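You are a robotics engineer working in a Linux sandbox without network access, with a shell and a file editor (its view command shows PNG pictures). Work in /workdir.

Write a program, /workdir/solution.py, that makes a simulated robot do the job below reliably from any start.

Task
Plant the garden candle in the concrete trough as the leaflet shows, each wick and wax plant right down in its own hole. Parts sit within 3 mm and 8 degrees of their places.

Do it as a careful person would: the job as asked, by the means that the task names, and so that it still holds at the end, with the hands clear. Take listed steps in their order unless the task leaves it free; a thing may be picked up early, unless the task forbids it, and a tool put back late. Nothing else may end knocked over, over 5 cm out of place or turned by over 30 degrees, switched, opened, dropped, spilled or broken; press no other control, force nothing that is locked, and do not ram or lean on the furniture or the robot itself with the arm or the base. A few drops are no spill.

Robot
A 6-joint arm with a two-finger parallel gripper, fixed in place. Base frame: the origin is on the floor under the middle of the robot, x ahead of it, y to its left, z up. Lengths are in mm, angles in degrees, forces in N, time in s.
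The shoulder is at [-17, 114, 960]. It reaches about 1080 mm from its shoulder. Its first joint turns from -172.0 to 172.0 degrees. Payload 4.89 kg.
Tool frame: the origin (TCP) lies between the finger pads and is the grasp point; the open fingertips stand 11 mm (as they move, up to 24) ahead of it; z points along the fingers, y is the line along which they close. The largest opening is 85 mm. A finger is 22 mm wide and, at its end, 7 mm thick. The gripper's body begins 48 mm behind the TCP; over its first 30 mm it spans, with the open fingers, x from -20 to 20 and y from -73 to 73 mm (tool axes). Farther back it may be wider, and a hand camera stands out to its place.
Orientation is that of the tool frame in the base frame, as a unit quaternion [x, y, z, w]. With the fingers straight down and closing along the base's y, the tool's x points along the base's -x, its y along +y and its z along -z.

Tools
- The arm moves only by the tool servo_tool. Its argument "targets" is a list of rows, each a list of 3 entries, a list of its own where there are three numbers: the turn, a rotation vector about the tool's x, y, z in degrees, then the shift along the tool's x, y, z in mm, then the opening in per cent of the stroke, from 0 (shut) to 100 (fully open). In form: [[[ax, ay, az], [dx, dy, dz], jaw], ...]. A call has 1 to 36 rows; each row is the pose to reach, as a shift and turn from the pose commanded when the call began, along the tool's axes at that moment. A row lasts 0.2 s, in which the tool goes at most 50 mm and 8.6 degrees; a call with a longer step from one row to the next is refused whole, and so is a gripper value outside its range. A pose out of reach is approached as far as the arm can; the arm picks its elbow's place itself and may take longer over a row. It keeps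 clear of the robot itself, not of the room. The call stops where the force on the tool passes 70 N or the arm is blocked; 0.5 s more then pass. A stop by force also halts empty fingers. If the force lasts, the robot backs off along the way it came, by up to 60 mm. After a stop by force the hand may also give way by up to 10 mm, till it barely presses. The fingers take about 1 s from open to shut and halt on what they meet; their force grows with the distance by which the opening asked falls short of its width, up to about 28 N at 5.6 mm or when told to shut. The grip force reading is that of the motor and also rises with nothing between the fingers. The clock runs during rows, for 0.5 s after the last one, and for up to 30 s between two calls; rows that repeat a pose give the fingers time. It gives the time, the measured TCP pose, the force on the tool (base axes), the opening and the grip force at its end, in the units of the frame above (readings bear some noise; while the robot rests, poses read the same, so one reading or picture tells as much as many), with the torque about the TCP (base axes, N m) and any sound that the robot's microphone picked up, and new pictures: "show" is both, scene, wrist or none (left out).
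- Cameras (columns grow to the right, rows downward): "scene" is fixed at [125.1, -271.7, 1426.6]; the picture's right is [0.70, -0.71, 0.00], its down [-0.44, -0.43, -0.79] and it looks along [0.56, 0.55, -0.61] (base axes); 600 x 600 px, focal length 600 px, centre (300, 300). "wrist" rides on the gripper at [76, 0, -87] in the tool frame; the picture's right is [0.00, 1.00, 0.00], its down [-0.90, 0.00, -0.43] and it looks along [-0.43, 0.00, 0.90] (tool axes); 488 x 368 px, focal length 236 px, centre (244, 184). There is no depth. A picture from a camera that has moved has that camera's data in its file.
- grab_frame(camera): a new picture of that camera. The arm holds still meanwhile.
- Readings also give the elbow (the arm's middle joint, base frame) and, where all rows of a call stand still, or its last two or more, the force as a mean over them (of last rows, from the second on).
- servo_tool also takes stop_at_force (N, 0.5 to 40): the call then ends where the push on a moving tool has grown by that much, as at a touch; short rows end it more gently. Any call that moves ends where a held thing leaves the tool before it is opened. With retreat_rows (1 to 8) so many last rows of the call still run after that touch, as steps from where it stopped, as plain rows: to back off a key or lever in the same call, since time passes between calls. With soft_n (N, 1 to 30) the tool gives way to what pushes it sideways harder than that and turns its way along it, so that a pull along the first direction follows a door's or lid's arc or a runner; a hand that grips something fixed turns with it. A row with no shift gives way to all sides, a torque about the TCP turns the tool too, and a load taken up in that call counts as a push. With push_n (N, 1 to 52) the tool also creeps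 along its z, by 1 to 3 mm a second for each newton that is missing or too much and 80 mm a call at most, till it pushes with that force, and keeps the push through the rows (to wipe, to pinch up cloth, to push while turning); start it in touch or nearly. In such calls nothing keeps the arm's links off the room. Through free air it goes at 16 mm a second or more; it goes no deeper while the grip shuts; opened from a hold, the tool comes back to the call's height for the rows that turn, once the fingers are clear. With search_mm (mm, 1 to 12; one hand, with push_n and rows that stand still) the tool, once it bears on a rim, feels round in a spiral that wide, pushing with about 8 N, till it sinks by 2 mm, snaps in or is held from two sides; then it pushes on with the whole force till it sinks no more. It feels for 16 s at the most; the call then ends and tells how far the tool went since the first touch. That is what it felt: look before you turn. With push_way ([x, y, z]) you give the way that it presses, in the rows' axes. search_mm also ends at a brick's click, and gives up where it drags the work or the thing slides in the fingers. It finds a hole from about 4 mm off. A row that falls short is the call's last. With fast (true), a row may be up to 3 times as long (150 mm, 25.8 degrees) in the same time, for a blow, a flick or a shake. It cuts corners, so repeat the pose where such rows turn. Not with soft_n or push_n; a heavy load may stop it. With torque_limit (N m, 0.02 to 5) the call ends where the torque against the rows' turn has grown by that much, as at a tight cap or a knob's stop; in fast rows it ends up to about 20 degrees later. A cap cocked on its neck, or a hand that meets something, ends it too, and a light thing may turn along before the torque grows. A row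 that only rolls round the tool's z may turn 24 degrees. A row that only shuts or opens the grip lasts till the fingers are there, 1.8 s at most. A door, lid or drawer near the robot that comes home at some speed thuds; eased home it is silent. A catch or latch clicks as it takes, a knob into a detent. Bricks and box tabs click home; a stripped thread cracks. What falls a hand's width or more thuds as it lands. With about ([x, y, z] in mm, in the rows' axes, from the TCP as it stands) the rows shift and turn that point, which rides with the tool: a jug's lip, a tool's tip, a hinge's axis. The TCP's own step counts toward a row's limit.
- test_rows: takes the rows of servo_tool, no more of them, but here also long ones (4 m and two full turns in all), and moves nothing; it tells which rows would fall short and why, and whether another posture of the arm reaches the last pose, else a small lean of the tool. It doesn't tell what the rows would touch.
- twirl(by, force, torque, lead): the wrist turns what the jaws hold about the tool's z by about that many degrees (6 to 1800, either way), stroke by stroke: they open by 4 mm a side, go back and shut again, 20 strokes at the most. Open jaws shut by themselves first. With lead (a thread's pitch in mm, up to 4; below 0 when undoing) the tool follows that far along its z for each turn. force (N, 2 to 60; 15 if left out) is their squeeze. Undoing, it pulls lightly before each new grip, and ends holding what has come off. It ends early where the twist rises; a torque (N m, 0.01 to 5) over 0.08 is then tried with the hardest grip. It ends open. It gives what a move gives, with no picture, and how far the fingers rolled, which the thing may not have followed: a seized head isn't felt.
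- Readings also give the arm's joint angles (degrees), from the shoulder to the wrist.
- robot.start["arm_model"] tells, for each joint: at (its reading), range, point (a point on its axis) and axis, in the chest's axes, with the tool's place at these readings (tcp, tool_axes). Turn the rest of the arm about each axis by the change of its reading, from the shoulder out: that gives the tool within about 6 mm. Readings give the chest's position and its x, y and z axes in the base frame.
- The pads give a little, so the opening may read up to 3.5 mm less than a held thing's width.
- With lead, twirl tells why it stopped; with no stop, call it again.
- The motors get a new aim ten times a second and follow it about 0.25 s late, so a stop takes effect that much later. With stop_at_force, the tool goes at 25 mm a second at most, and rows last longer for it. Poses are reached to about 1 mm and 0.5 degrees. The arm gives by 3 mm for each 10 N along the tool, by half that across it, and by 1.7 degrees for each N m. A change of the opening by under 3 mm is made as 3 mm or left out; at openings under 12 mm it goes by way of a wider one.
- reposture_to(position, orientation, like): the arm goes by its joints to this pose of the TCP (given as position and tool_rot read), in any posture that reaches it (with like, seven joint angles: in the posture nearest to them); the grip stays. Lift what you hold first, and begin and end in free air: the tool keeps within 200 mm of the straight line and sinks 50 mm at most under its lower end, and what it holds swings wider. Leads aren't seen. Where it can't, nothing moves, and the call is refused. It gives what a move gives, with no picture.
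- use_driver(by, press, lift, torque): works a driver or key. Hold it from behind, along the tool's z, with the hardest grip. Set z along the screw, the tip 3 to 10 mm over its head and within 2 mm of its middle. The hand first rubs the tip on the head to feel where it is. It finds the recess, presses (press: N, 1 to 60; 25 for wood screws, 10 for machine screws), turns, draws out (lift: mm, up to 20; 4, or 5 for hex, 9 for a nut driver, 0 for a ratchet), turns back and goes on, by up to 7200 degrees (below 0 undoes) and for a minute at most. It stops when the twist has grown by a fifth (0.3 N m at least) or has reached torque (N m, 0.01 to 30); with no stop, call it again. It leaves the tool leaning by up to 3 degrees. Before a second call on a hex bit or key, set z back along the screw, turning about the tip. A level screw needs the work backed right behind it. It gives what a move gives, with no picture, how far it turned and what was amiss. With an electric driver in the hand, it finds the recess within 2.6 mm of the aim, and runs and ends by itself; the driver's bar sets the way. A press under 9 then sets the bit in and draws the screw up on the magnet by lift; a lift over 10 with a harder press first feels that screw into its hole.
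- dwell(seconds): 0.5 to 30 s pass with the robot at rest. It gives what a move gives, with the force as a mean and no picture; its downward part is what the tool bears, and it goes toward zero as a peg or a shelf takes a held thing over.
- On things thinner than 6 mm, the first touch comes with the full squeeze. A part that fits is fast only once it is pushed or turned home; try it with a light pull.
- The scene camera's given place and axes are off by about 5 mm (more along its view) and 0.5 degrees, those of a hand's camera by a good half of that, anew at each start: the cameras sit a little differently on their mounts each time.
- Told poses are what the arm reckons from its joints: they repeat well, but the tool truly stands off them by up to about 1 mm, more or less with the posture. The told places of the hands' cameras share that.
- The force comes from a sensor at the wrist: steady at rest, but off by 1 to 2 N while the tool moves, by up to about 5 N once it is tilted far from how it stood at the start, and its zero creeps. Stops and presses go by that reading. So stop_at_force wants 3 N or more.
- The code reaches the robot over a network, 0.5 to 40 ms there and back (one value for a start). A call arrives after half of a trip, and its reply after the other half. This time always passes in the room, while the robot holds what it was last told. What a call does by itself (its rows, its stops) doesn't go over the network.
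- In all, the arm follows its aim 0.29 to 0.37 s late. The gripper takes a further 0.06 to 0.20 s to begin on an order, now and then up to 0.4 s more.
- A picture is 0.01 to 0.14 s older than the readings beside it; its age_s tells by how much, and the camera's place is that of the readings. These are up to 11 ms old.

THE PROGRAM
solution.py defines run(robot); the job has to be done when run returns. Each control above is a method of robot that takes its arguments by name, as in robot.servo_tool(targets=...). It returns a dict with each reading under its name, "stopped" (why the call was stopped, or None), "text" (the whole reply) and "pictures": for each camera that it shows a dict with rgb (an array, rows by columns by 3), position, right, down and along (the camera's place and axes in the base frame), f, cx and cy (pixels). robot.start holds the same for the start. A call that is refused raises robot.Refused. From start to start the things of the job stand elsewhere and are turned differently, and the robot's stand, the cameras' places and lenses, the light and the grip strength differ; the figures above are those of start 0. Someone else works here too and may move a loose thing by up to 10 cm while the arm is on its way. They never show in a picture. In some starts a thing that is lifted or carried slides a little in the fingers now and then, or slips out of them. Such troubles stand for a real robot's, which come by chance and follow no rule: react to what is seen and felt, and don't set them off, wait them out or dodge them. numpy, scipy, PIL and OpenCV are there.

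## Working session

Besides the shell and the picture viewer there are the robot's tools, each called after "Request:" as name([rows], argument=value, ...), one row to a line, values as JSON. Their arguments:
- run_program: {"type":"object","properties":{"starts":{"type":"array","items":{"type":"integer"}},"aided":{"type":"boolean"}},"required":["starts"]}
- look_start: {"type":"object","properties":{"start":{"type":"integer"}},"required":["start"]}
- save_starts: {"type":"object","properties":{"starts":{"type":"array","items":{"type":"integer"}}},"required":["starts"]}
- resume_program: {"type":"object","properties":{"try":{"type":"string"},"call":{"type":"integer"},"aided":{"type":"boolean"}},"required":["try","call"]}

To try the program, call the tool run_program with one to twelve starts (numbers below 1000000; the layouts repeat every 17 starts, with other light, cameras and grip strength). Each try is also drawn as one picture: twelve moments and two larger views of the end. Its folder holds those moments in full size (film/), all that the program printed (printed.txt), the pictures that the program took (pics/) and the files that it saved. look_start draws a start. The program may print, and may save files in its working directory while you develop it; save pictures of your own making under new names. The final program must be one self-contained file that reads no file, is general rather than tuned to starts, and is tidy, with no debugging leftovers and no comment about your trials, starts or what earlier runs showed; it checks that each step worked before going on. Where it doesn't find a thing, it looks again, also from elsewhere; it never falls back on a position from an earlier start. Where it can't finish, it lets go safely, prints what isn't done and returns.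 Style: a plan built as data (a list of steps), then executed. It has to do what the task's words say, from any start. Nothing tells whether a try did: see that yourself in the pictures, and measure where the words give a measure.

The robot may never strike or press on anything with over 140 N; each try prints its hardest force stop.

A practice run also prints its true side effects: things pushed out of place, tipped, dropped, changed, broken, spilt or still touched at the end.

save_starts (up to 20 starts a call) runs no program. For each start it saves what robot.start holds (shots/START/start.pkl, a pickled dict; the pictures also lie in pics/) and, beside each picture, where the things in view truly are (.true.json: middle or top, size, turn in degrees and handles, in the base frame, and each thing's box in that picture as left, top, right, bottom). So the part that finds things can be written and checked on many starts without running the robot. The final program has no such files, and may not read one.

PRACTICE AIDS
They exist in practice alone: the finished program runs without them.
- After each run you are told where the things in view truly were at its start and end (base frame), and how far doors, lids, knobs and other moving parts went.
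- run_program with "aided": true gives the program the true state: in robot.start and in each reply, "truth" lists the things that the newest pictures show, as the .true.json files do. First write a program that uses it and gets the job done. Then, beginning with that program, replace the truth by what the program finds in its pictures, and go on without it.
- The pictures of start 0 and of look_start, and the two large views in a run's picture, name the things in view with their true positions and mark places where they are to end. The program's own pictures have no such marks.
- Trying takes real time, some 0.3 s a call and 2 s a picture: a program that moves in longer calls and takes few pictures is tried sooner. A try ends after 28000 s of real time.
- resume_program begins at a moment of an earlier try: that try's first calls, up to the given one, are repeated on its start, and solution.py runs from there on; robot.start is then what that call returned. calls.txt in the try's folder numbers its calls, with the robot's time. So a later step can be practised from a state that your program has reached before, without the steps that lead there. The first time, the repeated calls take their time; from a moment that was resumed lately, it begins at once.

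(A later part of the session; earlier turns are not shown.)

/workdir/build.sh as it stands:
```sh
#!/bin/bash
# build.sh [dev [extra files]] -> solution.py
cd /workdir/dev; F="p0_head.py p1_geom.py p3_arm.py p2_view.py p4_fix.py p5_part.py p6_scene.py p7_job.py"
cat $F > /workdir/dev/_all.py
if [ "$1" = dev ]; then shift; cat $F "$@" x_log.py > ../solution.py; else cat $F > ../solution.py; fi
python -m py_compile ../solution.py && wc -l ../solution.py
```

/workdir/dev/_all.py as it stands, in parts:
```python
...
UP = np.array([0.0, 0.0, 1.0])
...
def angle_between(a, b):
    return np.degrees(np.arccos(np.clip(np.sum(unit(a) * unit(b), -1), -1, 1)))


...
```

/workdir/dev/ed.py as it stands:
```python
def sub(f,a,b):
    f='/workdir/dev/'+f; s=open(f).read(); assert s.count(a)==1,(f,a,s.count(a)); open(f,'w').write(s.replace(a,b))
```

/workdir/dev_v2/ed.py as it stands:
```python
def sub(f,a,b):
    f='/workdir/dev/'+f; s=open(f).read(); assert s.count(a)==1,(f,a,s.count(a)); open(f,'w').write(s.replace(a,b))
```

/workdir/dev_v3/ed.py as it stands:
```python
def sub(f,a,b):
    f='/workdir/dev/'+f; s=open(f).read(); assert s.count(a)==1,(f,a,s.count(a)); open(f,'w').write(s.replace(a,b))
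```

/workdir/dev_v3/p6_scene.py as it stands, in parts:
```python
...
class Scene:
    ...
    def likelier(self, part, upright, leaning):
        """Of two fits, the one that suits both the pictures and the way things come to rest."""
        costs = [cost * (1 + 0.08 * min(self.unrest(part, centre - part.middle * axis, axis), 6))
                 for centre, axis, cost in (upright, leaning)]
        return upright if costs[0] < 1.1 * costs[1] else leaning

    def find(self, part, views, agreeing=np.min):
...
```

```bash
cd /workdir; cat dev/t_cases.py
```

```text
exec(open('/workdir/dev/x_load.py').read())
import multiprocessing as mp
C=pickle.load(open('/tmp/cases.pkl','rb'))
def one(k):
    c=C[k]; L=copy.deepcopy(c['L'])
    for o in L[1:4]: o['pictures']['wrist']['rgb']=cv2.imdecode(o['pictures']['wrist']['rgb'],1)
    J=job_at(L,1); P=part(J,c['name']); V=[]; t=c['t']
    if P.foot is None: return None
    for o in L[1:4]:
        V.append(View(o,J.camera)); ok=J.scene.find(P,V)
    tilt=angle_between(P.axis,UP); dt=abs(tilt-t['tilt'])
    if not P.has_stem: dt=min(dt,abs(180-tilt-t['tilt']))
    e=np.linalg.norm(P.foot+P.hull.top/2*P.axis-t['centre'])
    if not ok or dt>6.5 or e>3: print(k,c['d'],c['idx'],P.name,ok,t['tilt'],round(tilt),round(e,1),round(J.scene.unrest(P,P.foot,P.axis),1),flush=True)
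    return e,dt
ks=[int(a) for a in sys.argv[1:]] or range(len(C))
with mp.Pool(2) as p: R=np.array([r for r in p.map(one,ks,4) if r])
print(len(R),np.percentile(R,[50,90,99],axis=0).T)
```

```bash
cd /workdir && ./build.sh dev && ls -la /tmp/cases.pkl && time OMP_NUM_THREADS=1 python dev/t_cases.py 2>&1 | tail -30
```

```text
1839 ../solution.py
-rw-r--r-- 1 agent agent 602597088 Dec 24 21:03 /tmp/cases.pkl
118 015_start8 [269, 272, 273] purple rosette True 90 82 1.4 0.0
188 018_start21 [114, 116, 117] orange rosette True 90 81 0.7 0.0
351 019_start15 [204, 206, 207] purple rosette True 60 53 0.3 0.0
378 019_start29 [147, 150, 151] round cactus True 90 77 1.1 0.0
506 023_start3404 [153, 155, 156] round cactus True 0 171 6.7 2.9
512 023_start3404 [253, 256, 257] purple rosette True 47 46 4.6 0.0
556 023_start3411 [167, 170, 172] orange rosette True 47 54 1.4 0.0
579 [[0.9 1.4 2.4]
 [0.  2.2 5.7]]
real	4m5.969s
user	7m53.280s
sys	0m4.013s
```

```bash
cd /workdir && python - <<'E'
exec(open('dev/ed.py').read())
sub('/workdir/dev/p6_scene.py',"""        return upright if costs[0] < 1.1 * costs[1] else leaning
""","""        on_its_head = angle_between(leaning[1], UP) > 160
        return upright if costs[0] < (1.4 if on_its_head else 1.1) * costs[1] else leaning
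""")
E
./build.sh dev && time OMP_NUM_THREADS=1 python dev/t_cases.py 2>&1 | tail -30
```

```text
1839 ../solution.py
118 015_start8 [269, 272, 273] purple rosette True 90 82 1.4 0.0
188 018_start21 [114, 116, 117] orange rosette True 90 81 0.7 0.0
351 019_start15 [204, 206, 207] purple rosette True 60 53 0.3 0.0
378 019_start29 [147, 150, 151] round cactus True 90 77 1.1 0.0
506 023_start3404 [153, 155, 156] round cactus True 0 171 6.7 2.9
512 023_start3404 [253, 256, 257] purple rosette True 47 46 4.6 0.0
556 023_start3411 [167, 170, 172] orange rosette True 47 54 1.4 0.0
579 [[0.9 1.4 2.4]
 [0.  2.2 5.7]]Traceback (most recent call last):
  File "<stdin>", line 2, in <module>
  File "<string>", line 2, in sub
FileNotFoundError: [Errno 2] No such file or directory: '/workdir/dev//workdir/dev/p6_scene.py'

real	4m27.131s
user	8m37.461s
sys	0m3.993s
```

```bash
cd /workdir && python - <<'E' && ./build.sh dev && time OMP_NUM_THREADS=1 python dev/t_cases.py 2>&1 | tail -30
exec(open('dev/ed.py').read())
sub('p6_scene.py',"""        return upright if costs[0] < 1.1 * costs[1] else leaning
""","""        on_its_head = angle_between(leaning[1], UP) > 160
        return upright if costs[0] < (1.4 if on_its_head else 1.1) * costs[1] else leaning
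""")
E
```

```text
1840 ../solution.py
118 015_start8 [269, 272, 273] purple rosette True 90 82 1.4 0.0
188 018_start21 [114, 116, 117] orange rosette True 90 81 0.7 0.0
351 019_start15 [204, 206, 207] purple rosette True 60 53 0.3 0.0
378 019_start29 [147, 150, 151] round cactus True 90 77 1.1 0.0
512 023_start3404 [253, 256, 257] purple rosette True 47 46 4.6 0.0
556 023_start3411 [167, 170, 172] orange rosette True 47 54 1.4 0.0
579 [[0.9 1.4 2.3]
 [0.  2.1 5.3]]
real	4m20.871s
user	8m27.379s
sys	0m3.479s
```

```bash
cd /workdir && ./build.sh && cp -r dev dev_v4; grep -n "print(\|open(\|truth\|pickle" solution.py; sed -n 1,420p solution.py
```

```text
1796 ../solution.py
1688:                print(f"{part.name}: {trouble}")
1794:            print(f"Stopped in {step.__name__}: {trouble}")
1796:    print("Not done: " + ", ".join(missing) if missing else "All wicks and plants are in their holes.")
"""Plants the garden candle: two wicks and seven wax plants, each right down in its own hole of the trough.

The hand's camera maps the table and is calibrated on the trough's holes. Each part is then found by its colour
and outline, gripped, felt into its hole and pressed home, and its height is checked by touch. A part that lies
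awkwardly is first laid down better; one that slips or is moved is looked for again. PLAN, at the end of the
file, lists the steps. Lengths are in mm and angles in degrees, in the base frame unless said otherwise.
"""

import copy
import functools
import itertools

import cv2
import numpy as np
from scipy.optimize import least_squares
from scipy.spatial.transform import Rotation


# ---------------------------------------------------------------- geometry

UP = np.array([0.0, 0.0, 1.0])


def unit(v):
    v = np.asarray(v, float)
    return v / np.maximum(np.linalg.norm(v, axis=-1, keepdims=True), 1e-9)


def turn(axis, degrees):
    """Rotation matrices about a unit axis, for one angle or an array of them."""
    vectors = np.radians(np.asarray(degrees, float))[..., None] * np.asarray(axis, float)
    flat = Rotation.from_rotvec(vectors.reshape(-1, 3)).as_matrix()
    return flat.reshape(vectors.shape[:-1] + (3, 3))


def heading(azimuth, tilt=90.0):
    """Unit vectors that lean from the vertical by tilt, toward azimuth."""
    a, t = np.broadcast_arrays(np.radians(azimuth), np.radians(tilt))
    return np.stack([np.sin(t) * np.cos(a), np.sin(t) * np.sin(a), np.cos(t)], -1)


def angle_between(a, b):
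    return np.degrees(np.arccos(np.clip(np.sum(unit(a) * unit(b), -1), -1, 1)))


def frame_about(axis):
    """A frame whose z is axis and whose y is level."""
    y = np.cross(UP, axis)
    y = unit(y) if np.linalg.norm(y) > 1e-6 else np.array([0.0, 1.0, 0.0])
    return np.stack([np.cross(y, axis), y, axis], 1)


def swing(a, b):
    """The smallest rotation that takes direction a to direction b."""
    return turn(unit(np.cross(a, b)), angle_between(a, b))


class Kinematics:
    """The arm in its elbow-up posture; all methods take arrays of poses."""

    # The joints' ranges, narrowed so that the hand keeps clear of the arm itself.
    LOW = np.array([-168.0, -92.0, 12.0, -62.0, 18.0, -171.0])
    HIGH = np.array([168.0, 109.0, 150.0, 245.0, 143.0, 171.0])

    def __init__(self, start):
        model = start["arm_model"]
        point, axis = np.array(model["point"]), np.array(model["axis"])
        side = axis[1]
        flat = point - np.outer((point - point[0]) @ side, side)
        self.base = point[0] + np.array(start["chest position"])
        self.upper = np.linalg.norm(flat[3] - flat[0])
        self.fore = np.linalg.norm(flat[4] - flat[3])
        self.offset = (point[5] - point[0]) @ side
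        self.wrist = abs((point[6] - point[5]) @ axis[5])
        self.hand = abs((np.array(model["tcp"]) - point[5]) @ axis[6])

    def inverse(self, p, R):
        """Joint angles; not finite where the pose is out of reach."""
        x, z = R[..., 0], R[..., 2]
        w = p - self.hand * z - self.base
        with np.errstate(invalid="ignore"):
            q1 = np.degrees(np.arctan2(w[..., 1], w[..., 0])
                            - np.arcsin(self.offset / np.hypot(w[..., 0], w[..., 1])))
            out, side = heading(q1), heading(q1 + 90)
            u = unit(np.cross(z, side))
            v = w - self.wrist * u
            r, h = np.sum(v * out, -1), v[..., 2]
            q3 = np.arccos((r * r + h * h - self.upper ** 2 - self.fore ** 2)
                           / (2 * self.upper * self.fore))
        q2 = np.arctan2(r, h) - np.arctan2(self.fore * np.sin(q3), self.upper + self.fore * np.cos(q3))
        q4 = q2 + q3 + np.arctan2(u[..., 2], np.sum(u * out, -1))
        q5 = np.arccos(np.clip(np.sum(z * side, -1), -1, 1))
        q6 = np.arctan2(-np.sum(x * np.cross(z, u), -1), -np.sum(x * u, -1))
        return np.concatenate([q1[..., None], np.degrees(np.stack([q2, q3, q4, q5, q6], -1))], -1)

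    def allowed(self, q):
        with np.errstate(invalid="ignore"):
            return np.all((q >= self.LOW) & (q <= self.HIGH), -1)

    def links(self, q):
        """Elbow, end of the forearm, the wrist's two directions and its middle."""
        q1, q2, q3, q4 = np.moveaxis(q[..., :4], -1, 0)
        side = heading(q1 + 90)
        elbow = self.base + self.upper * heading(q1, q2)
        end = elbow + self.fore * heading(q1, q2 + q3)
        u = heading(q1, q2 + q3 - q4 + 90)
        return elbow, end, side, u, end + self.offset * side + self.wrist * u

    def forward(self, q):
        _, _, side, u, middle = self.links(q)
        q5, q6 = np.radians(q[..., 4:5]), np.radians(q[..., 5:6])
        z = np.sin(q5) * np.cross(side, u) + np.cos(q5) * side
        x = -u * np.cos(q6) - np.cross(z, u) * np.sin(q6)
        return middle + self.hand * z, np.stack([x, np.cross(z, x), z], -1)

    def balls(self, q):
        """Centres and radii of balls that cover the forearm and the wrist."""
        elbow, end, side, u, middle = self.links(q)
        centres = [middle - k * u for k in (25, 55, 85, 118)]
        centres += [end + k * side for k in (60, 100)]
        centres += [end + k * (elbow - end) for k in (-0.02, 0.08, 0.2, 0.32, 0.45, 0.6, 0.8)]
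        return np.stack(centres, -2), np.array([52.0] * 4 + [60.0] * 2 + [68.0] * 7)


CAMERA_AT = np.array([76.0, 0.0, -87.0])
CAMERA_SLANT = 25.4
STROKE = 85.0


def fingertip(opening):
    """How far the fingertips stand ahead of the TCP at this opening."""
    return np.sqrt(57.5 ** 2 - (opening / 2 - 5.6) ** 2) - 33.0


@functools.lru_cache(maxsize=None)
def hand_balls(opening):
    """Rows x, y, z, radius (tool frame) of balls that cover the hand."""
    half, tip = opening / 2, fingertip(opening)
    finger = [(x, half + 3.5, tip - z, 3.7) for x in (-7.5, -2.5, 2.5, 7.5)
              for z in (3.5, 8.5, 14, 20, 27, 34)]
    finger += [(x, half + y, tip - 0.7, 0.7) for x in (-10.3, -5, 0, 5, 10.3) for y in (0.7, 6.3)]
    finger += [(x, half + 8.5, tip - z, 4.5) for x in (-3.8, 3.8) for z in (10, 16, 22, 29, 36)]
    knuckle = np.array([half + 25.5, tip - 51])
    crank = np.array([min(63.0, 53 + 0.3 * opening), -66 - 0.26 * opening])
    hinge = np.array([half + 7.5, tip - 44.5])
    for k in np.linspace(0, 1, 5):
        finger += [(x, *(knuckle + k * (crank - knuckle)), 7.5) for x in (-7, 7)]
        finger += [(x, *(hinge + k * (np.array([13.2, -77.5]) - hinge)), 7.5) for x in (-13, 13)]
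    finger += [(x, *(knuckle + hinge) / 2, 7.5) for x in (-7, 7)]
    finger += [(0, 24, -80, 21), (0, 11, -64, 18)]
    balls = finger + [(x, -y, z, r) for x, y, z, r in finger]
    balls += [(28 * np.cos(a), 28 * np.sin(a), -110, 11) for a in np.arange(12) * np.pi / 6]
    balls += [(0, 0, z, 41) for z in (-135, -160, -185, -210, -240, -262)]
    balls += [(x, y, z, 8) for x, z in ((84, -90), (90, -101), (72, -96), (77, -108)) for y in (-7, 7)]
    balls += [(x, y, z, 8) for x, z in ((-49, -90), (-49, -115), (-37, -90)) for y in (-9, 9)]
    balls += [(50, 0, -116, 10), (62, 0, -110, 10)]
    return np.array(balls, float)


class Box:
    def __init__(self, centre, R, half):
        self.centre, self.R, self.half = np.array(centre, float), R, np.array(half, float)
        self.bounds = self.centre + np.outer([-1, 1], np.abs(R) @ self.half)

    def distance(self, points):
        d = np.abs((points - self.centre) @ self.R) - self.half
        return np.linalg.norm(np.maximum(d, 0), axis=-1) + np.minimum(d.max(-1), 0)

    def entry(self, origin, rays):
        """How far each ray runs before it meets the box (inf where it misses)."""
        o, d = (origin - self.centre) @ self.R, rays @ self.R
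        d = np.where(np.abs(d) < 1e-9, 1e-9, d)
        a, b = (-self.half - o) / d, (self.half - o) / d
        near, far = np.minimum(a, b).max(-1), np.maximum(a, b).min(-1)
        return np.where((near < far) & (far > 0), near, np.inf)


# ---------------------------------------------------------------- the arm

class Trouble(Exception):
    """A step did not come out as planned."""


class Lost(Trouble):
    """A part is nowhere to be seen."""


class Arm:
    """Moves the tool through poses given in the base frame."""

    def __init__(self, robot):
        self.robot = robot
        self.kin = Kinematics(robot.start)
        self.opening = min(STROKE, robot.start["width"])
        self.note(robot.start)

    def note(self, reply):
        self.reply, self.clock = reply, reply["clock"]
        self.p = np.array(reply["position"], float)
        self.R = Rotation.from_quat(reply["tool_rot"]).as_matrix()
        self.q = np.delete(np.array(reply["joint angles"], float), 2)
        self.width = reply["width"]
        return reply

    def send(self, poses, **options):
        jaw = float(np.clip(100 * self.opening / STROKE, 0, 100))
        rows = [[Rotation.from_matrix(self.R.T @ R).as_rotvec(degrees=True).tolist(),
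                 (self.R.T @ (p - self.p)).tolist(), jaw] for p, R in poses]
        return self.note(self.robot.servo_tool(targets=rows, **options))

    def follow(self, poses, show=False, **options):
        """Runs through close-spaced poses; false if the robot stopped on the way."""
        poses = poses + poses[-1:] * show
        while poses:
            count = 1
            while count < min(len(poses), 36) and (poses[count][1] * self.R).sum() > -0.85:
                count += 1
            now, poses = poses[:count], poses[count:]
            reply = self.send(now, **options, **({"show": "wrist"} if show and not poses else {}))
            if reply["stopped"]:
                return False
            if "out of reach" in reply["text"]:
                raise Trouble("the arm fell short of a pose")
        return True

    def still(self, rows):
        return [(self.p, self.R)] * rows

    def push(self, newtons, poses, **options):
        """Presses straight down while running through the poses."""
        self.send(poses, push_n=newtons, push_way=(-UP @ self.R).tolist(), **options)

    def line(self, p, R=None, step=25.0):
        """Poses on the straight way to p and R."""
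        R = self.R if R is None else R
        vector = Rotation.from_matrix(self.R.T @ R).as_rotvec()
        count = int(max(np.linalg.norm(p - self.p) / step, np.degrees(np.linalg.norm(vector)) / 6)) + 1
        return [(self.p + k * (p - self.p), self.R @ Rotation.from_rotvec(k * vector).as_matrix())
                for k in np.arange(1, count + 1) / count]

    def sweep(self, corners):
        """Poses along straight lines in joint space, slower at the corners."""
        poses = []
        for a, b in zip(corners, corners[1:]):
            p, R = self.kin.forward(np.linspace(a, b, 41))
            shifts = np.linalg.norm(np.diff(p, axis=0), axis=1) / 44
            turns = Rotation.from_matrix(R[:-1].transpose(0, 2, 1) @ R[1:]).magnitude() / np.radians(7.8)
            cost = np.concatenate([[0], np.cumsum(np.maximum(shifts, turns) + 1e-6)])
            count = int(cost[-1] + 1) + 1
            marks = np.cumsum(np.r_[0.5, np.ones(count - 2), 0.5])
            share = np.interp(marks / marks[-1] * cost[-1], cost, np.linspace(0, 1, 41))
            poses += list(zip(*self.kin.forward(a + share[:, None] * (b - a))))
        return poses

    def grip(self, opening):
        self.opening = opening
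        self.follow(self.still(1))


# ---------------------------------------------------------------- pictures

TABLE = 740.0

# Hue, half-width of hue, least and most saturation, with the table top as grey.
COLOURS = {
    "paper": (40, 45, 0.038, 0.115), "wax": (42, 25, 0.095, 0.235), "stem": (42, 40, 0.06, 0.26),
    "wood": (37, 7, 0.22, 0.5), "blue": (218, 15, 0.25, 1), "rose": (342, 24, 0.12, 0.4),
    "brown": (23, 8, 0.36, 0.68), "dark green": (130, 16, 0.2, 1), "light green": (98, 15, 0.25, 1),
    "purple": (273, 28, 0.2, 1), "orange": (22, 10, 0.55, 1), "pink": (342, 17, 0.22, 1),
    "teal": (175, 20, 0.25, 1), "yellow": (47, 9, 0.5, 1),
}
# Colours that pale toward a thing's edge: within so many pixels of it, this saturation is enough.
FRINGES = {"brown": (10, 0.28), "orange": (2, 0.38), "yellow": (1, 0.38)}
PLANT_COLOURS = ("dark green", "light green", "purple", "orange", "pink", "teal", "yellow")


class Camera:
    """What has been learnt about the hand's camera: its colour cast and its seat."""

    def __init__(self):
        self.gains = np.ones(3, "f4")
        self.mount = np.zeros(6)

    def balance(self, views):
        """Takes the commonest pale colour at table height as grey."""
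        x, y = np.meshgrid(np.arange(560, 900, 8), np.arange(-150, 690, 8))
        points = np.stack([x, y, np.full(x.shape, TABLE)], -1)
        found = []
        for view in views:
            rgb, seen = view.sample(cv2.blur(view.rgb, (5, 5)), points)
            low, high = rgb.min(-1), rgb.max(-1)
            found.append(rgb[(seen > 0.9) & (low > 0.75 * high) & (high > 60) & (high < 240)])
        ratios = np.concatenate(found)
        ratios = ratios / ratios[:, 1:2]
        grey = np.percentile(ratios, [[30], [50], [70]], axis=0)[:, 0].diagonal()
        for _ in range(5):
            grey = ratios[np.linalg.norm(ratios - grey, axis=1) < 0.025].mean(0)
        self.gains = (1 / grey).astype("f4")


class View:
    """One picture of the hand's camera."""

    def __init__(self, reply, camera):
        picture = reply["pictures"]["wrist"]
        self.camera, self.time = camera, reply["clock"] - picture.get("age_s", 0)
        self.posture = np.delete(reply["joint angles"], 2)
        self.rgb = picture["rgb"].astype("f4")
        self.f, self.middle = picture["f"], np.array([picture["cx"], picture["cy"]]) - 0.5
        self.told_at = np.array(picture["position"], float)
        self.told_axes = np.stack([picture["right"], picture["down"], picture["along"]], 1)
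        self.seat(np.zeros(6))
        self.free = self.beside_hand(reply)
        self.seat(camera.mount)
        self.masks = {}

    def seat(self, mount):
        self.at = self.told_at + self.told_axes @ mount[:3]
        self.axes = self.told_axes @ Rotation.from_rotvec(mount[3:], degrees=True).as_matrix()

    def shifted(self, offset):
        """The same picture, as if the camera had stood elsewhere."""
        view = copy.copy(self)
        view.at = self.at + offset
        return view

    def beside_hand(self, reply):
        """1 where the picture shows something other than the hand."""
        balls = hand_balls(round(min(reply["width"], STROKE)))
        R = Rotation.from_quat(reply["tool_rot"]).as_matrix()
        pixels, depths = self.project(reply["position"] + balls[:, :3] @ R.T)
        free = np.ones(self.rgb.shape[:2], "f4")
        for pixel, depth, radius in zip(pixels, depths, balls[:, 3]):
            if depth > 30:
                cv2.circle(free, tuple(int(c) for c in pixel), int((radius + 3) * self.f / depth), 0, -1)
        return free

    def project(self, points):
        local = (points - self.at) @ self.axes
        depth = np.maximum(local[..., 2], 1.0)
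        return self.middle + self.f * local[..., :2] / depth[..., None], depth

    def rays(self, pixels):
        flat = (np.asarray(pixels, float) - self.middle) / self.f
        return unit(flat @ self.axes[:, :2].T + self.axes[:, 2])

    def sample(self, image, points):
        """An image's values at a 2D array of points, and whether each point is in view."""
        pixels = np.clip(self.project(points)[0], -9, 9999).astype("f4")
        return [cv2.remap(source, pixels, None, cv2.INTER_LINEAR) for source in (image, self.free)]

    def hsv(self):
        return cv2.cvtColor(cv2.GaussianBlur(self.rgb, (0, 0), 0.7) * self.camera.gains, cv2.COLOR_RGB2HSV)

    def mask(self, colour):
        """Where the picture has this colour."""
        if colour not in self.masks:
            hue, saturation, value = np.moveaxis(self.hsv, -1, 0)
            middle, half, least, most = COLOURS[colour]
            possible = (np.abs((hue - middle + 180) % 360 - 180) < half) & (value > 22) & (saturation <= most)
            mask = possible & (saturation > least)
            if colour in ("paper", "wax", "stem"):
                mask |= (self.rgb[..., :2].min(-1) > 251) & (saturation < most)
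            if colour in FRINGES:
                reach, least = FRINGES[colour]
                mask |= possible & (saturation > least) & (cv2.dilate(mask.astype("u1"), None, iterations=reach) > 0)
            if colour == "brown":
                bore = cv2.morphologyEx(mask.astype("u1"), cv2.MORPH_CLOSE, None, iterations=6) * (value < 55)
                mask |= bore > 0
            self.masks[colour] = mask
        return self.masks[colour]

    def layer(self, *colours):
        """1 where the picture has one of these colours."""
        return functools.reduce(np.logical_or, map(self.mask, colours), 0 * self.free).astype("f4")


# ---------------------------------------------------------------- things that stand about

class Fixture:
    """A thing of known size with a rectangular face of one colour.

    top is the height of that face. Seen from outside a side, the colour ends at height near.
    """

    YAWS = np.arange(0, 180, 6)
    OPEN_BACK = False

    def __init__(self, name, colour, size, top, near=TABLE):
        self.name, self.colour, self.top, self.near = name, colour, top, near
        self.half = np.array(size) / 2
        self.pose = None

    def place(self, local, pose=None):
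        """From the thing's own frame to the base frame."""
        x, y, yaw = self.pose if pose is None else pose
        return np.asarray(local, float) @ turn(UP, yaw).T + [x, y, 0]

    def block(self, centre, half):
        return Box(self.place(centre), turn(UP, self.pose[2]), half)

    def solids(self):
        return [self.block([0, 0, (TABLE + self.top) / 2], [*self.half, (self.top - TABLE) / 2])]

    def outline(self, eye):
        """Points on the face's border as seen from eye, and the way outward (own frame)."""
        points, normals = [], []
        for k, sign in itertools.product((0, 1), (-1, 1)):
            normal, along = sign * np.eye(3)[k], np.eye(3)[1 - k]
            z = self.near if eye @ normal > self.half[k] else self.top
            for t in np.linspace(-0.85, 0.85, int(self.half[1 - k] / 7)):
                points.append(normal * self.half[k] + t * self.half[1 - k] * along + z * UP)
                normals.append(normal)
        return np.array(points), np.array(normals)

    def guesses(self, views, low, high, count):
        """Poses at which a rectangle of the thing's size fits the colour best."""
        cell = 4.0
        x, y = np.meshgrid(np.arange(low[0], high[0], cell), np.arange(low[1], high[1], cell))
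```

```bash
cd /workdir && cat dev/p7_job.py
```

```text
# ---------------------------------------------------------------- the job

class Job:
    # Tool positions and outward leans from which the camera sees the whole table.
    SURVEY = [(430, 540, 1040, 0), (430, 220, 1040, 0), (430, -100, 1040, 0), (570, 40, 1040, 0),
              (570, 400, 1040, 0), (720, 520, 1060, 12), (720, 200, 1060, 12), (720, -160, 1060, 12)]
    ATTEMPTS = 20

    def __init__(self, robot, parts):
        self.robot, self.parts = robot, parts
        self.arm, self.camera, self.scene = Arm(robot), Camera(), Scene(parts)
        self.planner = Planner(self.arm, self.scene)
        self.overview, self.drawn_aside = [], []
        self.held = self.held_width = self.askew = None
        self.doubted = np.zeros(3)

    # Moving and looking.

    def view(self):
        reply = self.arm.reply
        if "wrist" not in reply["pictures"]:
            reply = dict(reply, pictures=self.robot.grab_frame(camera="wrist")["pictures"])
        return View(reply, self.camera)

    def run_through(self, poses, show=False):
        done = self.arm.follow(poses, show)
        self.check_hold()
        if not done:
            raise Trouble(f"the arm was {self.arm.reply['stopped']}")

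    def check_hold(self):
        if self.held and abs(self.arm.width - self.held_width) > 4:
            self.held.last_seen, self.held_width = self.arm.p, self.arm.width
            if self.arm.width > 3:
                raise Trouble("it has shifted in the fingers")
            self.forget_load()
            raise Trouble("it slipped from the fingers")

    def go(self, q, show=False):
        corners = self.planner.route(q)
        try:
            self.run_through(self.arm.sweep(corners) or self.arm.still(1), show)
        except Trouble:
            self.planner.shunned.append(q)
            raise

    def look_at(self, marks, earlier, distance, slants, **wishes):
        self.go(self.planner.viewpoint(np.atleast_2d(marks), earlier, distance, slants, **wishes), show=True)
        return self.view()

    def look_over(self, place):
        """Two views of the table round a place."""
        views = []
        for _ in range(2):
            views.append(self.look_at(np.r_[place[:2], TABLE + 20], views, 330, (8, 22, 34)))
        return views

    def sweep_table(self):
        poses = self.SURVEY if self.arm.p[1] > 220 else self.SURVEY[2::-1] + self.SURVEY[4:2:-1] + self.SURVEY[:4:-1]
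        views = []
        for *position, lean in poses:
            q = self.arm.kin.inverse(np.array(position, float), turn([0, 1.0, 0], -lean) @ DOWN)
            corners = [self.arm.q, q] if self.scene.front is None else self.planner.route(q)
            self.run_through(self.arm.sweep(corners) or self.arm.still(1), show=True)
            views.append(self.view())
        return views

    def recheck(self, views):
        """Looks afresh for those fixtures that the views don't show where they were."""
        scene = self.scene
        doubtful = scene.moved(views)
        for fixture in doubtful:
            place = fixture.pose[:2]
            fresh = self.look_over(place)
            others = [other for other in scene.fixtures if other not in doubtful]
            if fixture.locate(fresh, place - 260, place + 260, others) and fixture is scene.trough:
                scene.trough.settle(fresh)
                scene.carry_along()
        return doubtful

    def leads(self, part):
        """Yields whenever the part seems to be found: where it was, round there, or anywhere on the table."""
        scene = self.scene
        if part.foot is not None:
            yield
        likely = [] if part.last_seen is None else [part.last_seen]
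        likely += [board.pose for board in scene.boards[::-1]] * (part.kind is WICK)
        nooks = [scene.trough.pose] + [(scene.front + x, scene.left - y)
                                       for x, y in ((550, 800), (550, 150), (150, 1200), (450, 1200))]
        for place in likely + [None] + nooks:
            part.put(None, None)
            views = self.sweep_table() if place is None else self.look_over(place)
            self.recheck(views)
            if any(scene.find(part, some, agreeing=np.median) for some in [views] + [[view] for view in views]):
                yield
        part.put(None, None)

    def close_views(self, part, count):
        """Views from several sides that agree on how the part lies; None if it isn't there."""
        scene, arm, views, pair = self.scene, self.arm, [], None
        for _ in range(count + 4):
            part.advance(arm.clock + 4)
            marks = part.centre + np.outer([-0.3, 0, 0.3], part.hull.top * part.axis)
            views.append(self.look_at(marks, views, 170, (20, 38, 54), without=[part]))
            part.advance(views[-1].time)
            if not scene.find(part, views):
                views, pair = views[-1:], None
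                if self.recheck(views):
                    views = []
                    continue
                if not scene.find(part, views):
                    return None
            if pair is None:
                self.run_through(arm.still(8), show=True)
                pair = views[-1], self.view()
            part.measure_drift(*pair)
            agreement = scene.agreement(part, views)
            if len(agreement) >= count and agreement.min() > 0.5:
                return views
        return None

    def examine(self, part, count=3):
        """Finds out how a part lies, and its loose neighbours too."""
        scene = self.scene
        for _ in self.leads(part):
            views = self.close_views(part, count)
            if views:
                break
        else:
            raise Lost("it is nowhere to be seen")
        part.last_seen = part.centre
        if len(views) > 1:
            if self.recheck(views):
                scene.find(part, views)
            for other in self.parts:
                if other is not part and not other.planted:
                    if other.foot is None or np.linalg.norm(other.centre - part.centre) < 110:
                        scene.find(other, views)
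        return views

    def find_hole(self, part, beside):
        """Looks at the trough and measures its holes."""
        trough, views = self.scene.trough, []
        for _ in range(5):
            marks = trough.hole(part.spot) + 6 * AROUND[::4]
            views.append(self.look_at(marks, views, 170, (8, 20, 32), beside=beside))
            if self.recheck(views[-1:]):
                views = []
                continue
            trough.settle(views[-1:])
            self.scene.carry_along()
            if trough.dark_disc(views[-1], trough.hole(part.spot)) is not None:
                return
        raise Trouble("its hole isn't to be seen")

    # Handling.

    def forget_load(self):
        self.held, self.planner.load = None, np.zeros((0, 3))

    def last_look(self, part, views):
        """Sharpens the pose by the picture taken just before the grip. If that picture disagrees, the part
        is examined again, and a pose that has stood up to this is trusted."""
        view = self.view()
        part.advance(view.time)
        examined = part.foot, part.axis
        part.foot, part.axis, _ = self.scene.refit(part, views + [view, view], part.centre, part.axis)
        if np.any(self.scene.agreement(part, [view]) < 0.55):
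            part.foot, part.axis = examined
            if np.linalg.norm(part.centre - self.doubted) > 4:
                self.doubted = part.centre
                raise Trouble("it seems to have been moved")

    def pick(self, part, move, views):
        arm = self.arm
        arm.opening = min(move.holds.width + 14, STROKE)
        p, R = move.pick()
        self.go(arm.kin.inverse(p - Planner.BACK * R[:, 2], R), show=True)
        self.last_look(part, views)
        part.advance(arm.clock + 4)
        p, R = move.pick()
        arm.opening = move.opening
        self.run_through(arm.line(p - 30 * R[:, 2], R))
        part.advance(arm.clock + 2.6)
        p, R = move.pick()
        arm.follow(arm.line(p, R, 5), stop_at_force=6)
        if np.linalg.norm(arm.p - p) > 3.5:
            self.planner.shunned.append(arm.q)
            raise Trouble("the fingers met something on the way to it")
        if np.linalg.norm(arm.p - p) > 0.8 and not arm.reply["stopped"]:
            arm.follow([(p, R)], stop_at_force=6)
        arm.grip(0)
        if abs(arm.width - move.holds.width) > 3:
            self.planner.shunned.append(arm.q)
            raise Trouble(f"the fingers shut to {arm.width} mm")
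        self.held, self.held_width, self.askew = part, arm.width, None
        self.planner.load = (part.foot + part.points @ frame_about(part.axis).T - arm.p) @ arm.R
        part.put(None, None)
        self.run_through(arm.line(arm.p + Planner.LIFT * UP, step=10))

    def let_go(self):
        arm = self.arm
        arm.grip(min(arm.width + Planner.LET_GO, STROKE))
        self.held.last_seen = arm.p
        self.forget_load()
        self.run_through(arm.line(arm.p - Planner.BACK * arm.R[:, 2], step=9))

    def lay_down(self, part, move):
        arm = self.arm
        p, R = move.put(*move.rest)
        self.go(arm.kin.inverse(p + Planner.LIFT * UP, R))
        self.run_through(arm.line(p + 13 * UP, R))
        arm.follow(arm.line(p - 1.5 * UP, R, 1.5), stop_at_force=3)
        self.check_hold()
        self.let_go()
        part.put(*move.rest)

    def insert(self, part, move):
        arm, scene = self.arm, self.scene
        depth = part.kind.depth
        for reach in (5, 9, 12):
            p, R = self.planner.aim(move)
            self.find_hole(part, arm.kin.inverse(p + Planner.LIFT * UP, R))
            p, R = self.planner.aim(move)
            self.go(arm.kin.inverse(p + Planner.LIFT * UP, R))
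            self.run_through(arm.line(p + (depth + 12) * UP, R))
            arm.follow(arm.line(p, R, 2), stop_at_force=4)
            self.check_hold()
            entered = max(p[2] + depth - 4.5, arm.p[2] - 6)
            for rows, options in ((6, {}), (3, {"search_mm": reach})):
                if arm.p[2] > entered:
                    arm.push(7, arm.still(rows), **options)
                    self.check_hold()
            if arm.p[2] <= entered:
                arm.push(15, arm.still(8))
                self.let_go()
                part.put(scene.seat(part), UP)
                return
            self.run_through(arm.line(arm.p + 25 * UP, step=8))
        raise Trouble("it doesn't go into its hole")

    def reach_over(self, p, R, show=False):
        self.arm.opening = 0
        self.go(self.arm.kin.inverse(p + 55 * UP, R), show)

    def feel_down(self, p, R, beyond):
        """Lowers the shut fingertips to a pose and a little beyond; tells whether they touched something."""
        self.run_through(self.arm.line(p + 14 * UP, R))
        return not self.arm.follow(self.arm.line(p - beyond * UP, R, 2), stop_at_force=4)

    def press_home(self, part, seen_there):
        """Presses on top of a part that stands in its hole, and feels whether it is right down."""
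        arm, scene = self.arm, self.scene
        part.put(scene.seat(part), UP)
        pose = self.planner.touch(part.foot + part.hull.top * UP, [], [part])
        if pose is None:
            raise Trouble("its top can't be reached")
        p, R = pose
        self.reach_over(p, R, show=True)
        if not seen_there and np.any(scene.agreement(part, [self.view()]) < 0.45):
            raise Trouble("it doesn't stand in its hole")
        touched = self.feel_down(p, R, 5)
        if touched:
            arm.push(15, arm.still(8))
        height = arm.p[2] - p[2]
        self.run_through(arm.line(p + 45 * UP, R, 12))
        if not (touched and -4 < height < 2.5):
            self.askew = part
            raise Trouble(f"its top is felt {height:.1f} mm from where it belongs" if touched else "it isn't felt")
        part.planted = True

    def draw(self, spots, body, without, length, newtons, sinking):
        """Slides a thing toward free room with the fingertips pressed on its top; gives the way, or None."""
        arm = self.arm
        for way, spot in itertools.product(self.planner.ways_out(body, without)[:8], spots):
            pose = self.planner.touch(spot, [k * (length * way - sinking * UP) for k in (0.3, 0.6, 1)], without)
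            if pose is not None:
                self.reach_over(*pose)
                if self.feel_down(*pose, 3 + sinking):
                    arm.push(newtons, arm.line(arm.p + length * way, step=3))
                self.run_through(arm.line(arm.p + 50 * UP, step=10))
                return length * way
        return None

    def make_room(self, part):
        """Draws a board a little away from a wick that lies beside it, or else the part itself into the open."""
        scene = self.scene
        for board in scene.boards * (part.kind is WICK):
            if board not in self.drawn_aside and 0 < board.solids()[0].distance(part.centre) < 22:
                self.drawn_aside.append(board)
                riders = [other for other in scene.placed([part]) if board.solids()[0].distance(other.foot) < 1]
                spots = board.place([(0, y, board.top) for y in (0, -30, 30, -55, 55)])
                spots = spots[scene.distance(spots, [board]) > 20]
                way = self.draw(spots, board.place(board.outline(UP)[0] - 10 * UP), [board, *riders], 30, 10, 0)
                if way is not None:
                    board.pose = board.pose + way
                    for rider in riders:
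                        rider.foot = rider.foot + way
                    return
        top = part.centre.copy()
        top[2] = part.foot[2] + part.lowest(-part.axis)
        body = part.centre + np.outer([-0.2, 0, 0.2], part.hull.top * part.axis)
        way = self.draw([top], body, [part], 45, 4, 10 * part.has_stem)
        if way is None:
            self.planner.shunned.clear()
            raise Trouble("the fingers can't get at it")
        part.foot = part.foot + way / 2

    def recover(self):
        """Gets the hand empty and clear after a trouble."""
        arm, planner = self.arm, self.planner
        if self.held:
            lowest = (planner.load @ arm.R.T)[:, 2].min()
            for place in planner.free_places(3):
                q = arm.kin.inverse(place + (Planner.LIFT - lowest) * UP, arm.R)
                if arm.kin.allowed(q) and planner.room(q[None], arm.width)[0] > 15:
                    self.go(q)
                    break
            arm.follow(arm.line(arm.p - 70 * UP, step=3), stop_at_force=4)
            self.let_go()
        elif planner.room(arm.q[None], arm.width)[0] < 15:
            arm.grip(min(max(arm.width + 6, arm.opening), STROKE))
            arm.follow(arm.line(arm.p - 30 * arm.R[:, 2] + 10 * UP, step=8), stop_at_force=15)

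    def shift(self, part, views, into_hole):
        """Takes a part into its hole, or to where it lies better; true if it went into the hole."""
        part.advance(self.arm.clock + 10)
        move = self.planner.move(part, into_hole)
        if move is None:
            self.make_room(part)
            return False
        self.pick(part, move, views)
        if move.rest:
            self.lay_down(part, move)
        else:
            self.insert(part, move)
        return not move.rest

    def calm(self, part):
        """One go at a part that may be creeping over the table; true once it lies still."""
        self.examine(part, count=1)
        if not part.drift.any():
            return True
        self.shift(part, self.examine(part), into_hole=False)
        return False

    def bring(self, part):
        """One go at planting a part; true once it is right down in its hole."""
        views = self.examine(part)
        in_hole = (part is not self.askew and part.axis[2] > 0.97
                   and np.linalg.norm(part.foot[:2] - self.scene.seat(part)[:2]) < 4)
        if in_hole or self.shift(part, views, into_hole=True):
            self.press_home(part, seen_there=in_hole)
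        return part.planted

    def persist(self, action, part):
        """Repeats an action till it is done; gives up early on a part that two searches haven't found."""
        self.planner.shunned, searches = [], 0
        for _ in range(self.ATTEMPTS):
            try:
                self.recover()
                if action(part):
                    return
            except (Trouble, self.robot.Refused) as trouble:
                print(f"{part.name}: {trouble}")
                searches += isinstance(trouble, Lost)
                if searches == 2:
                    return

    # The steps of the plan.

    def survey(self):
        for _ in range(3):
            self.overview = self.sweep_table()
            self.camera.balance(self.overview)
            self.scene.map_fixtures(self.overview)
            if self.scene.trough.pose is not None:
                return
        raise Trouble("the trough is nowhere to be seen")

    def calibrate(self):
        """Learns from the trough's holes how the camera sits on its mount."""
        trough, views = self.scene.trough, []
        for _ in range(12):
            self.planner.shunned = [view.posture for view in views]
            views.append(self.look_at(trough.hole((0, 0)), views, 215, (15, 28, 38)))
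            if self.recheck(views[-1:]):
                views = []
            elif len(views) >= 4 and trough.calibrate(views, self.camera) < 0.9:
                return
        raise Trouble("the trough's holes can't be measured")

    def take_stock(self):
        """Goes through the first pictures again with the camera's true seat, and finds the parts in them."""
        scene = self.scene
        for view in self.overview:
            view.seat(self.camera.mount)
        scene.map_fixtures(self.overview)
        for fixture in scene.fixtures[1:]:
            fixture.pose = fixture.refine(self.overview, fixture.pose, scene.fixtures)[0]
        for part in self.parts:
            scene.find(part, self.overview, agreeing=np.median)

    def steady(self):
        """A plant that has tipped over may creep away; such a one is laid down afresh before anything else."""
        def worry(part):
            if part.foot is None or self.scene.agreement(part, self.overview).min(initial=1) < 0.45:
                return 180
            return angle_between(part.axis, UP)

        worries = {part: worry(part) for part in self.parts if part.has_stem}
        for part in sorted(worries, key=worries.get, reverse=True):
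            if worries[part] > 5:
                self.persist(self.calm, part)

    def plant(self, *names):
        """Plants the parts of one step of the leaflet; those that lie or stand far off go in first."""
        parts = [part for part in self.parts if part.name in names and not part.planted]
        for part in sorted(parts, key=lambda p: 0 if p.foot is None else 500 * p.axis[2] - np.hypot(*p.foot[:2])):
            self.persist(self.bring, part)

    def inspect(self):
        """Looks at the planted parts once more, and plants again what isn't in its hole."""
        scene, views = self.scene, []
        self.recover()
        for slants in ((8, 20), (20, 32)):
            views.append(self.look_at(scene.trough.hole((0, 0)) + 15 * UP, views, 250, slants))
        self.recheck(views)
        for part in self.parts:
            part.planted = part.planted and scene.agreement(part, views).max(initial=0) > 0.5
        self.plant(*(part.name for part in self.parts))

    def stand_clear(self):
        self.recover()
        if self.scene.front is not None:
            self.go(self.arm.kin.inverse(np.array([430.0, 220.0, 1040.0]), DOWN))


# The leaflet's garden: each part's colour, kind and hole in the trough's own frame.
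GARDEN = [
    ("left wick", "brown", WICK, (-47, -14.5)),
    ("right wick", "brown", WICK, (47, -14.5)),
    ("tall cactus", "dark green", TALL, (-80, 26.5)),
    ("purple rosette", "purple", rosette(19), (-27, 26.5)),
    ("round cactus", "light green", ROUND, (27, 26.5)),
    ("orange rosette", "orange", rosette(19), (80, 26.5)),
    ("pink bloom", "pink", BLOOM, (-93, -26.5)),
    ("teal rosette", "teal", rosette(20), (0, -26.5)),
    ("yellow bloom", "yellow", BLOOM, (93, -26.5)),
]

PLAN = [
    (Job.survey,),
    (Job.calibrate,),
    (Job.take_stock,),
    (Job.steady,),
    (Job.plant, "left wick", "right wick"),
    (Job.plant, "tall cactus", "purple rosette", "round cactus", "orange rosette"),
    (Job.plant, "pink bloom", "teal rosette", "yellow bloom"),
    (Job.inspect,),
]


def run(robot):
    job = Job(robot, [Part(*row) for row in GARDEN])
    for steps in (PLAN, [(Job.stand_clear,)]):
        try:
            for step, *arguments in steps:
                step(job, *arguments)
        except (Trouble, robot.Refused) as trouble:
            print(f"Stopped in {step.__name__}: {trouble}")
    missing = [part.name for part in job.parts if not part.planted]
    print("Not done: " + ", ".join(missing) if missing else "All wicks and plants are in their holes.")
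```

View /workdir/start0/pics/000_scene.png

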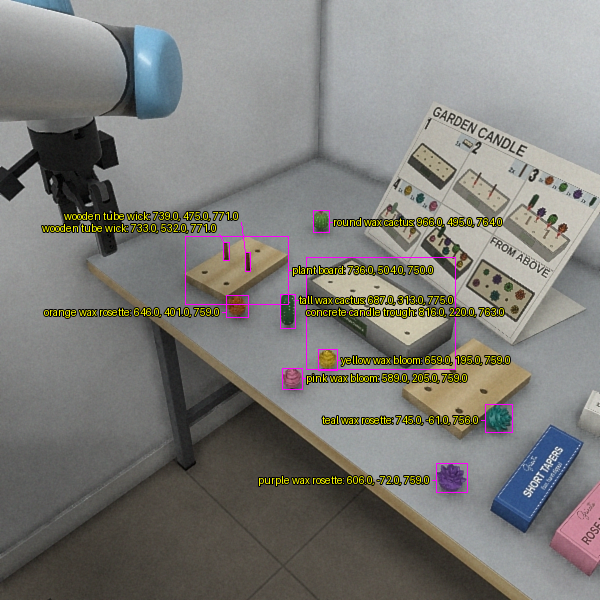

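```bash
cd /workdir && ls pics | head -30; ls dev/*.png /tmp/*.png 2>/dev/null | head -50; ls runs | tail -5; df -h /workdir /tmp | cat
```

```text
T.png
m.png
m2.png
sheet0.png
sheet1.png
sheet2.png
sheet3.png
sheet4.png
z0.png
/tmp/a.png
023_start3404
023_start3406
023_start3407
023_start3411
023_start3416
Filesystem      Size  Used Avail Use% Mounted on
/dev/vda        252G  7.1G   75G   9% /
/dev/vda        252G  7.1G   75G   9% /
```

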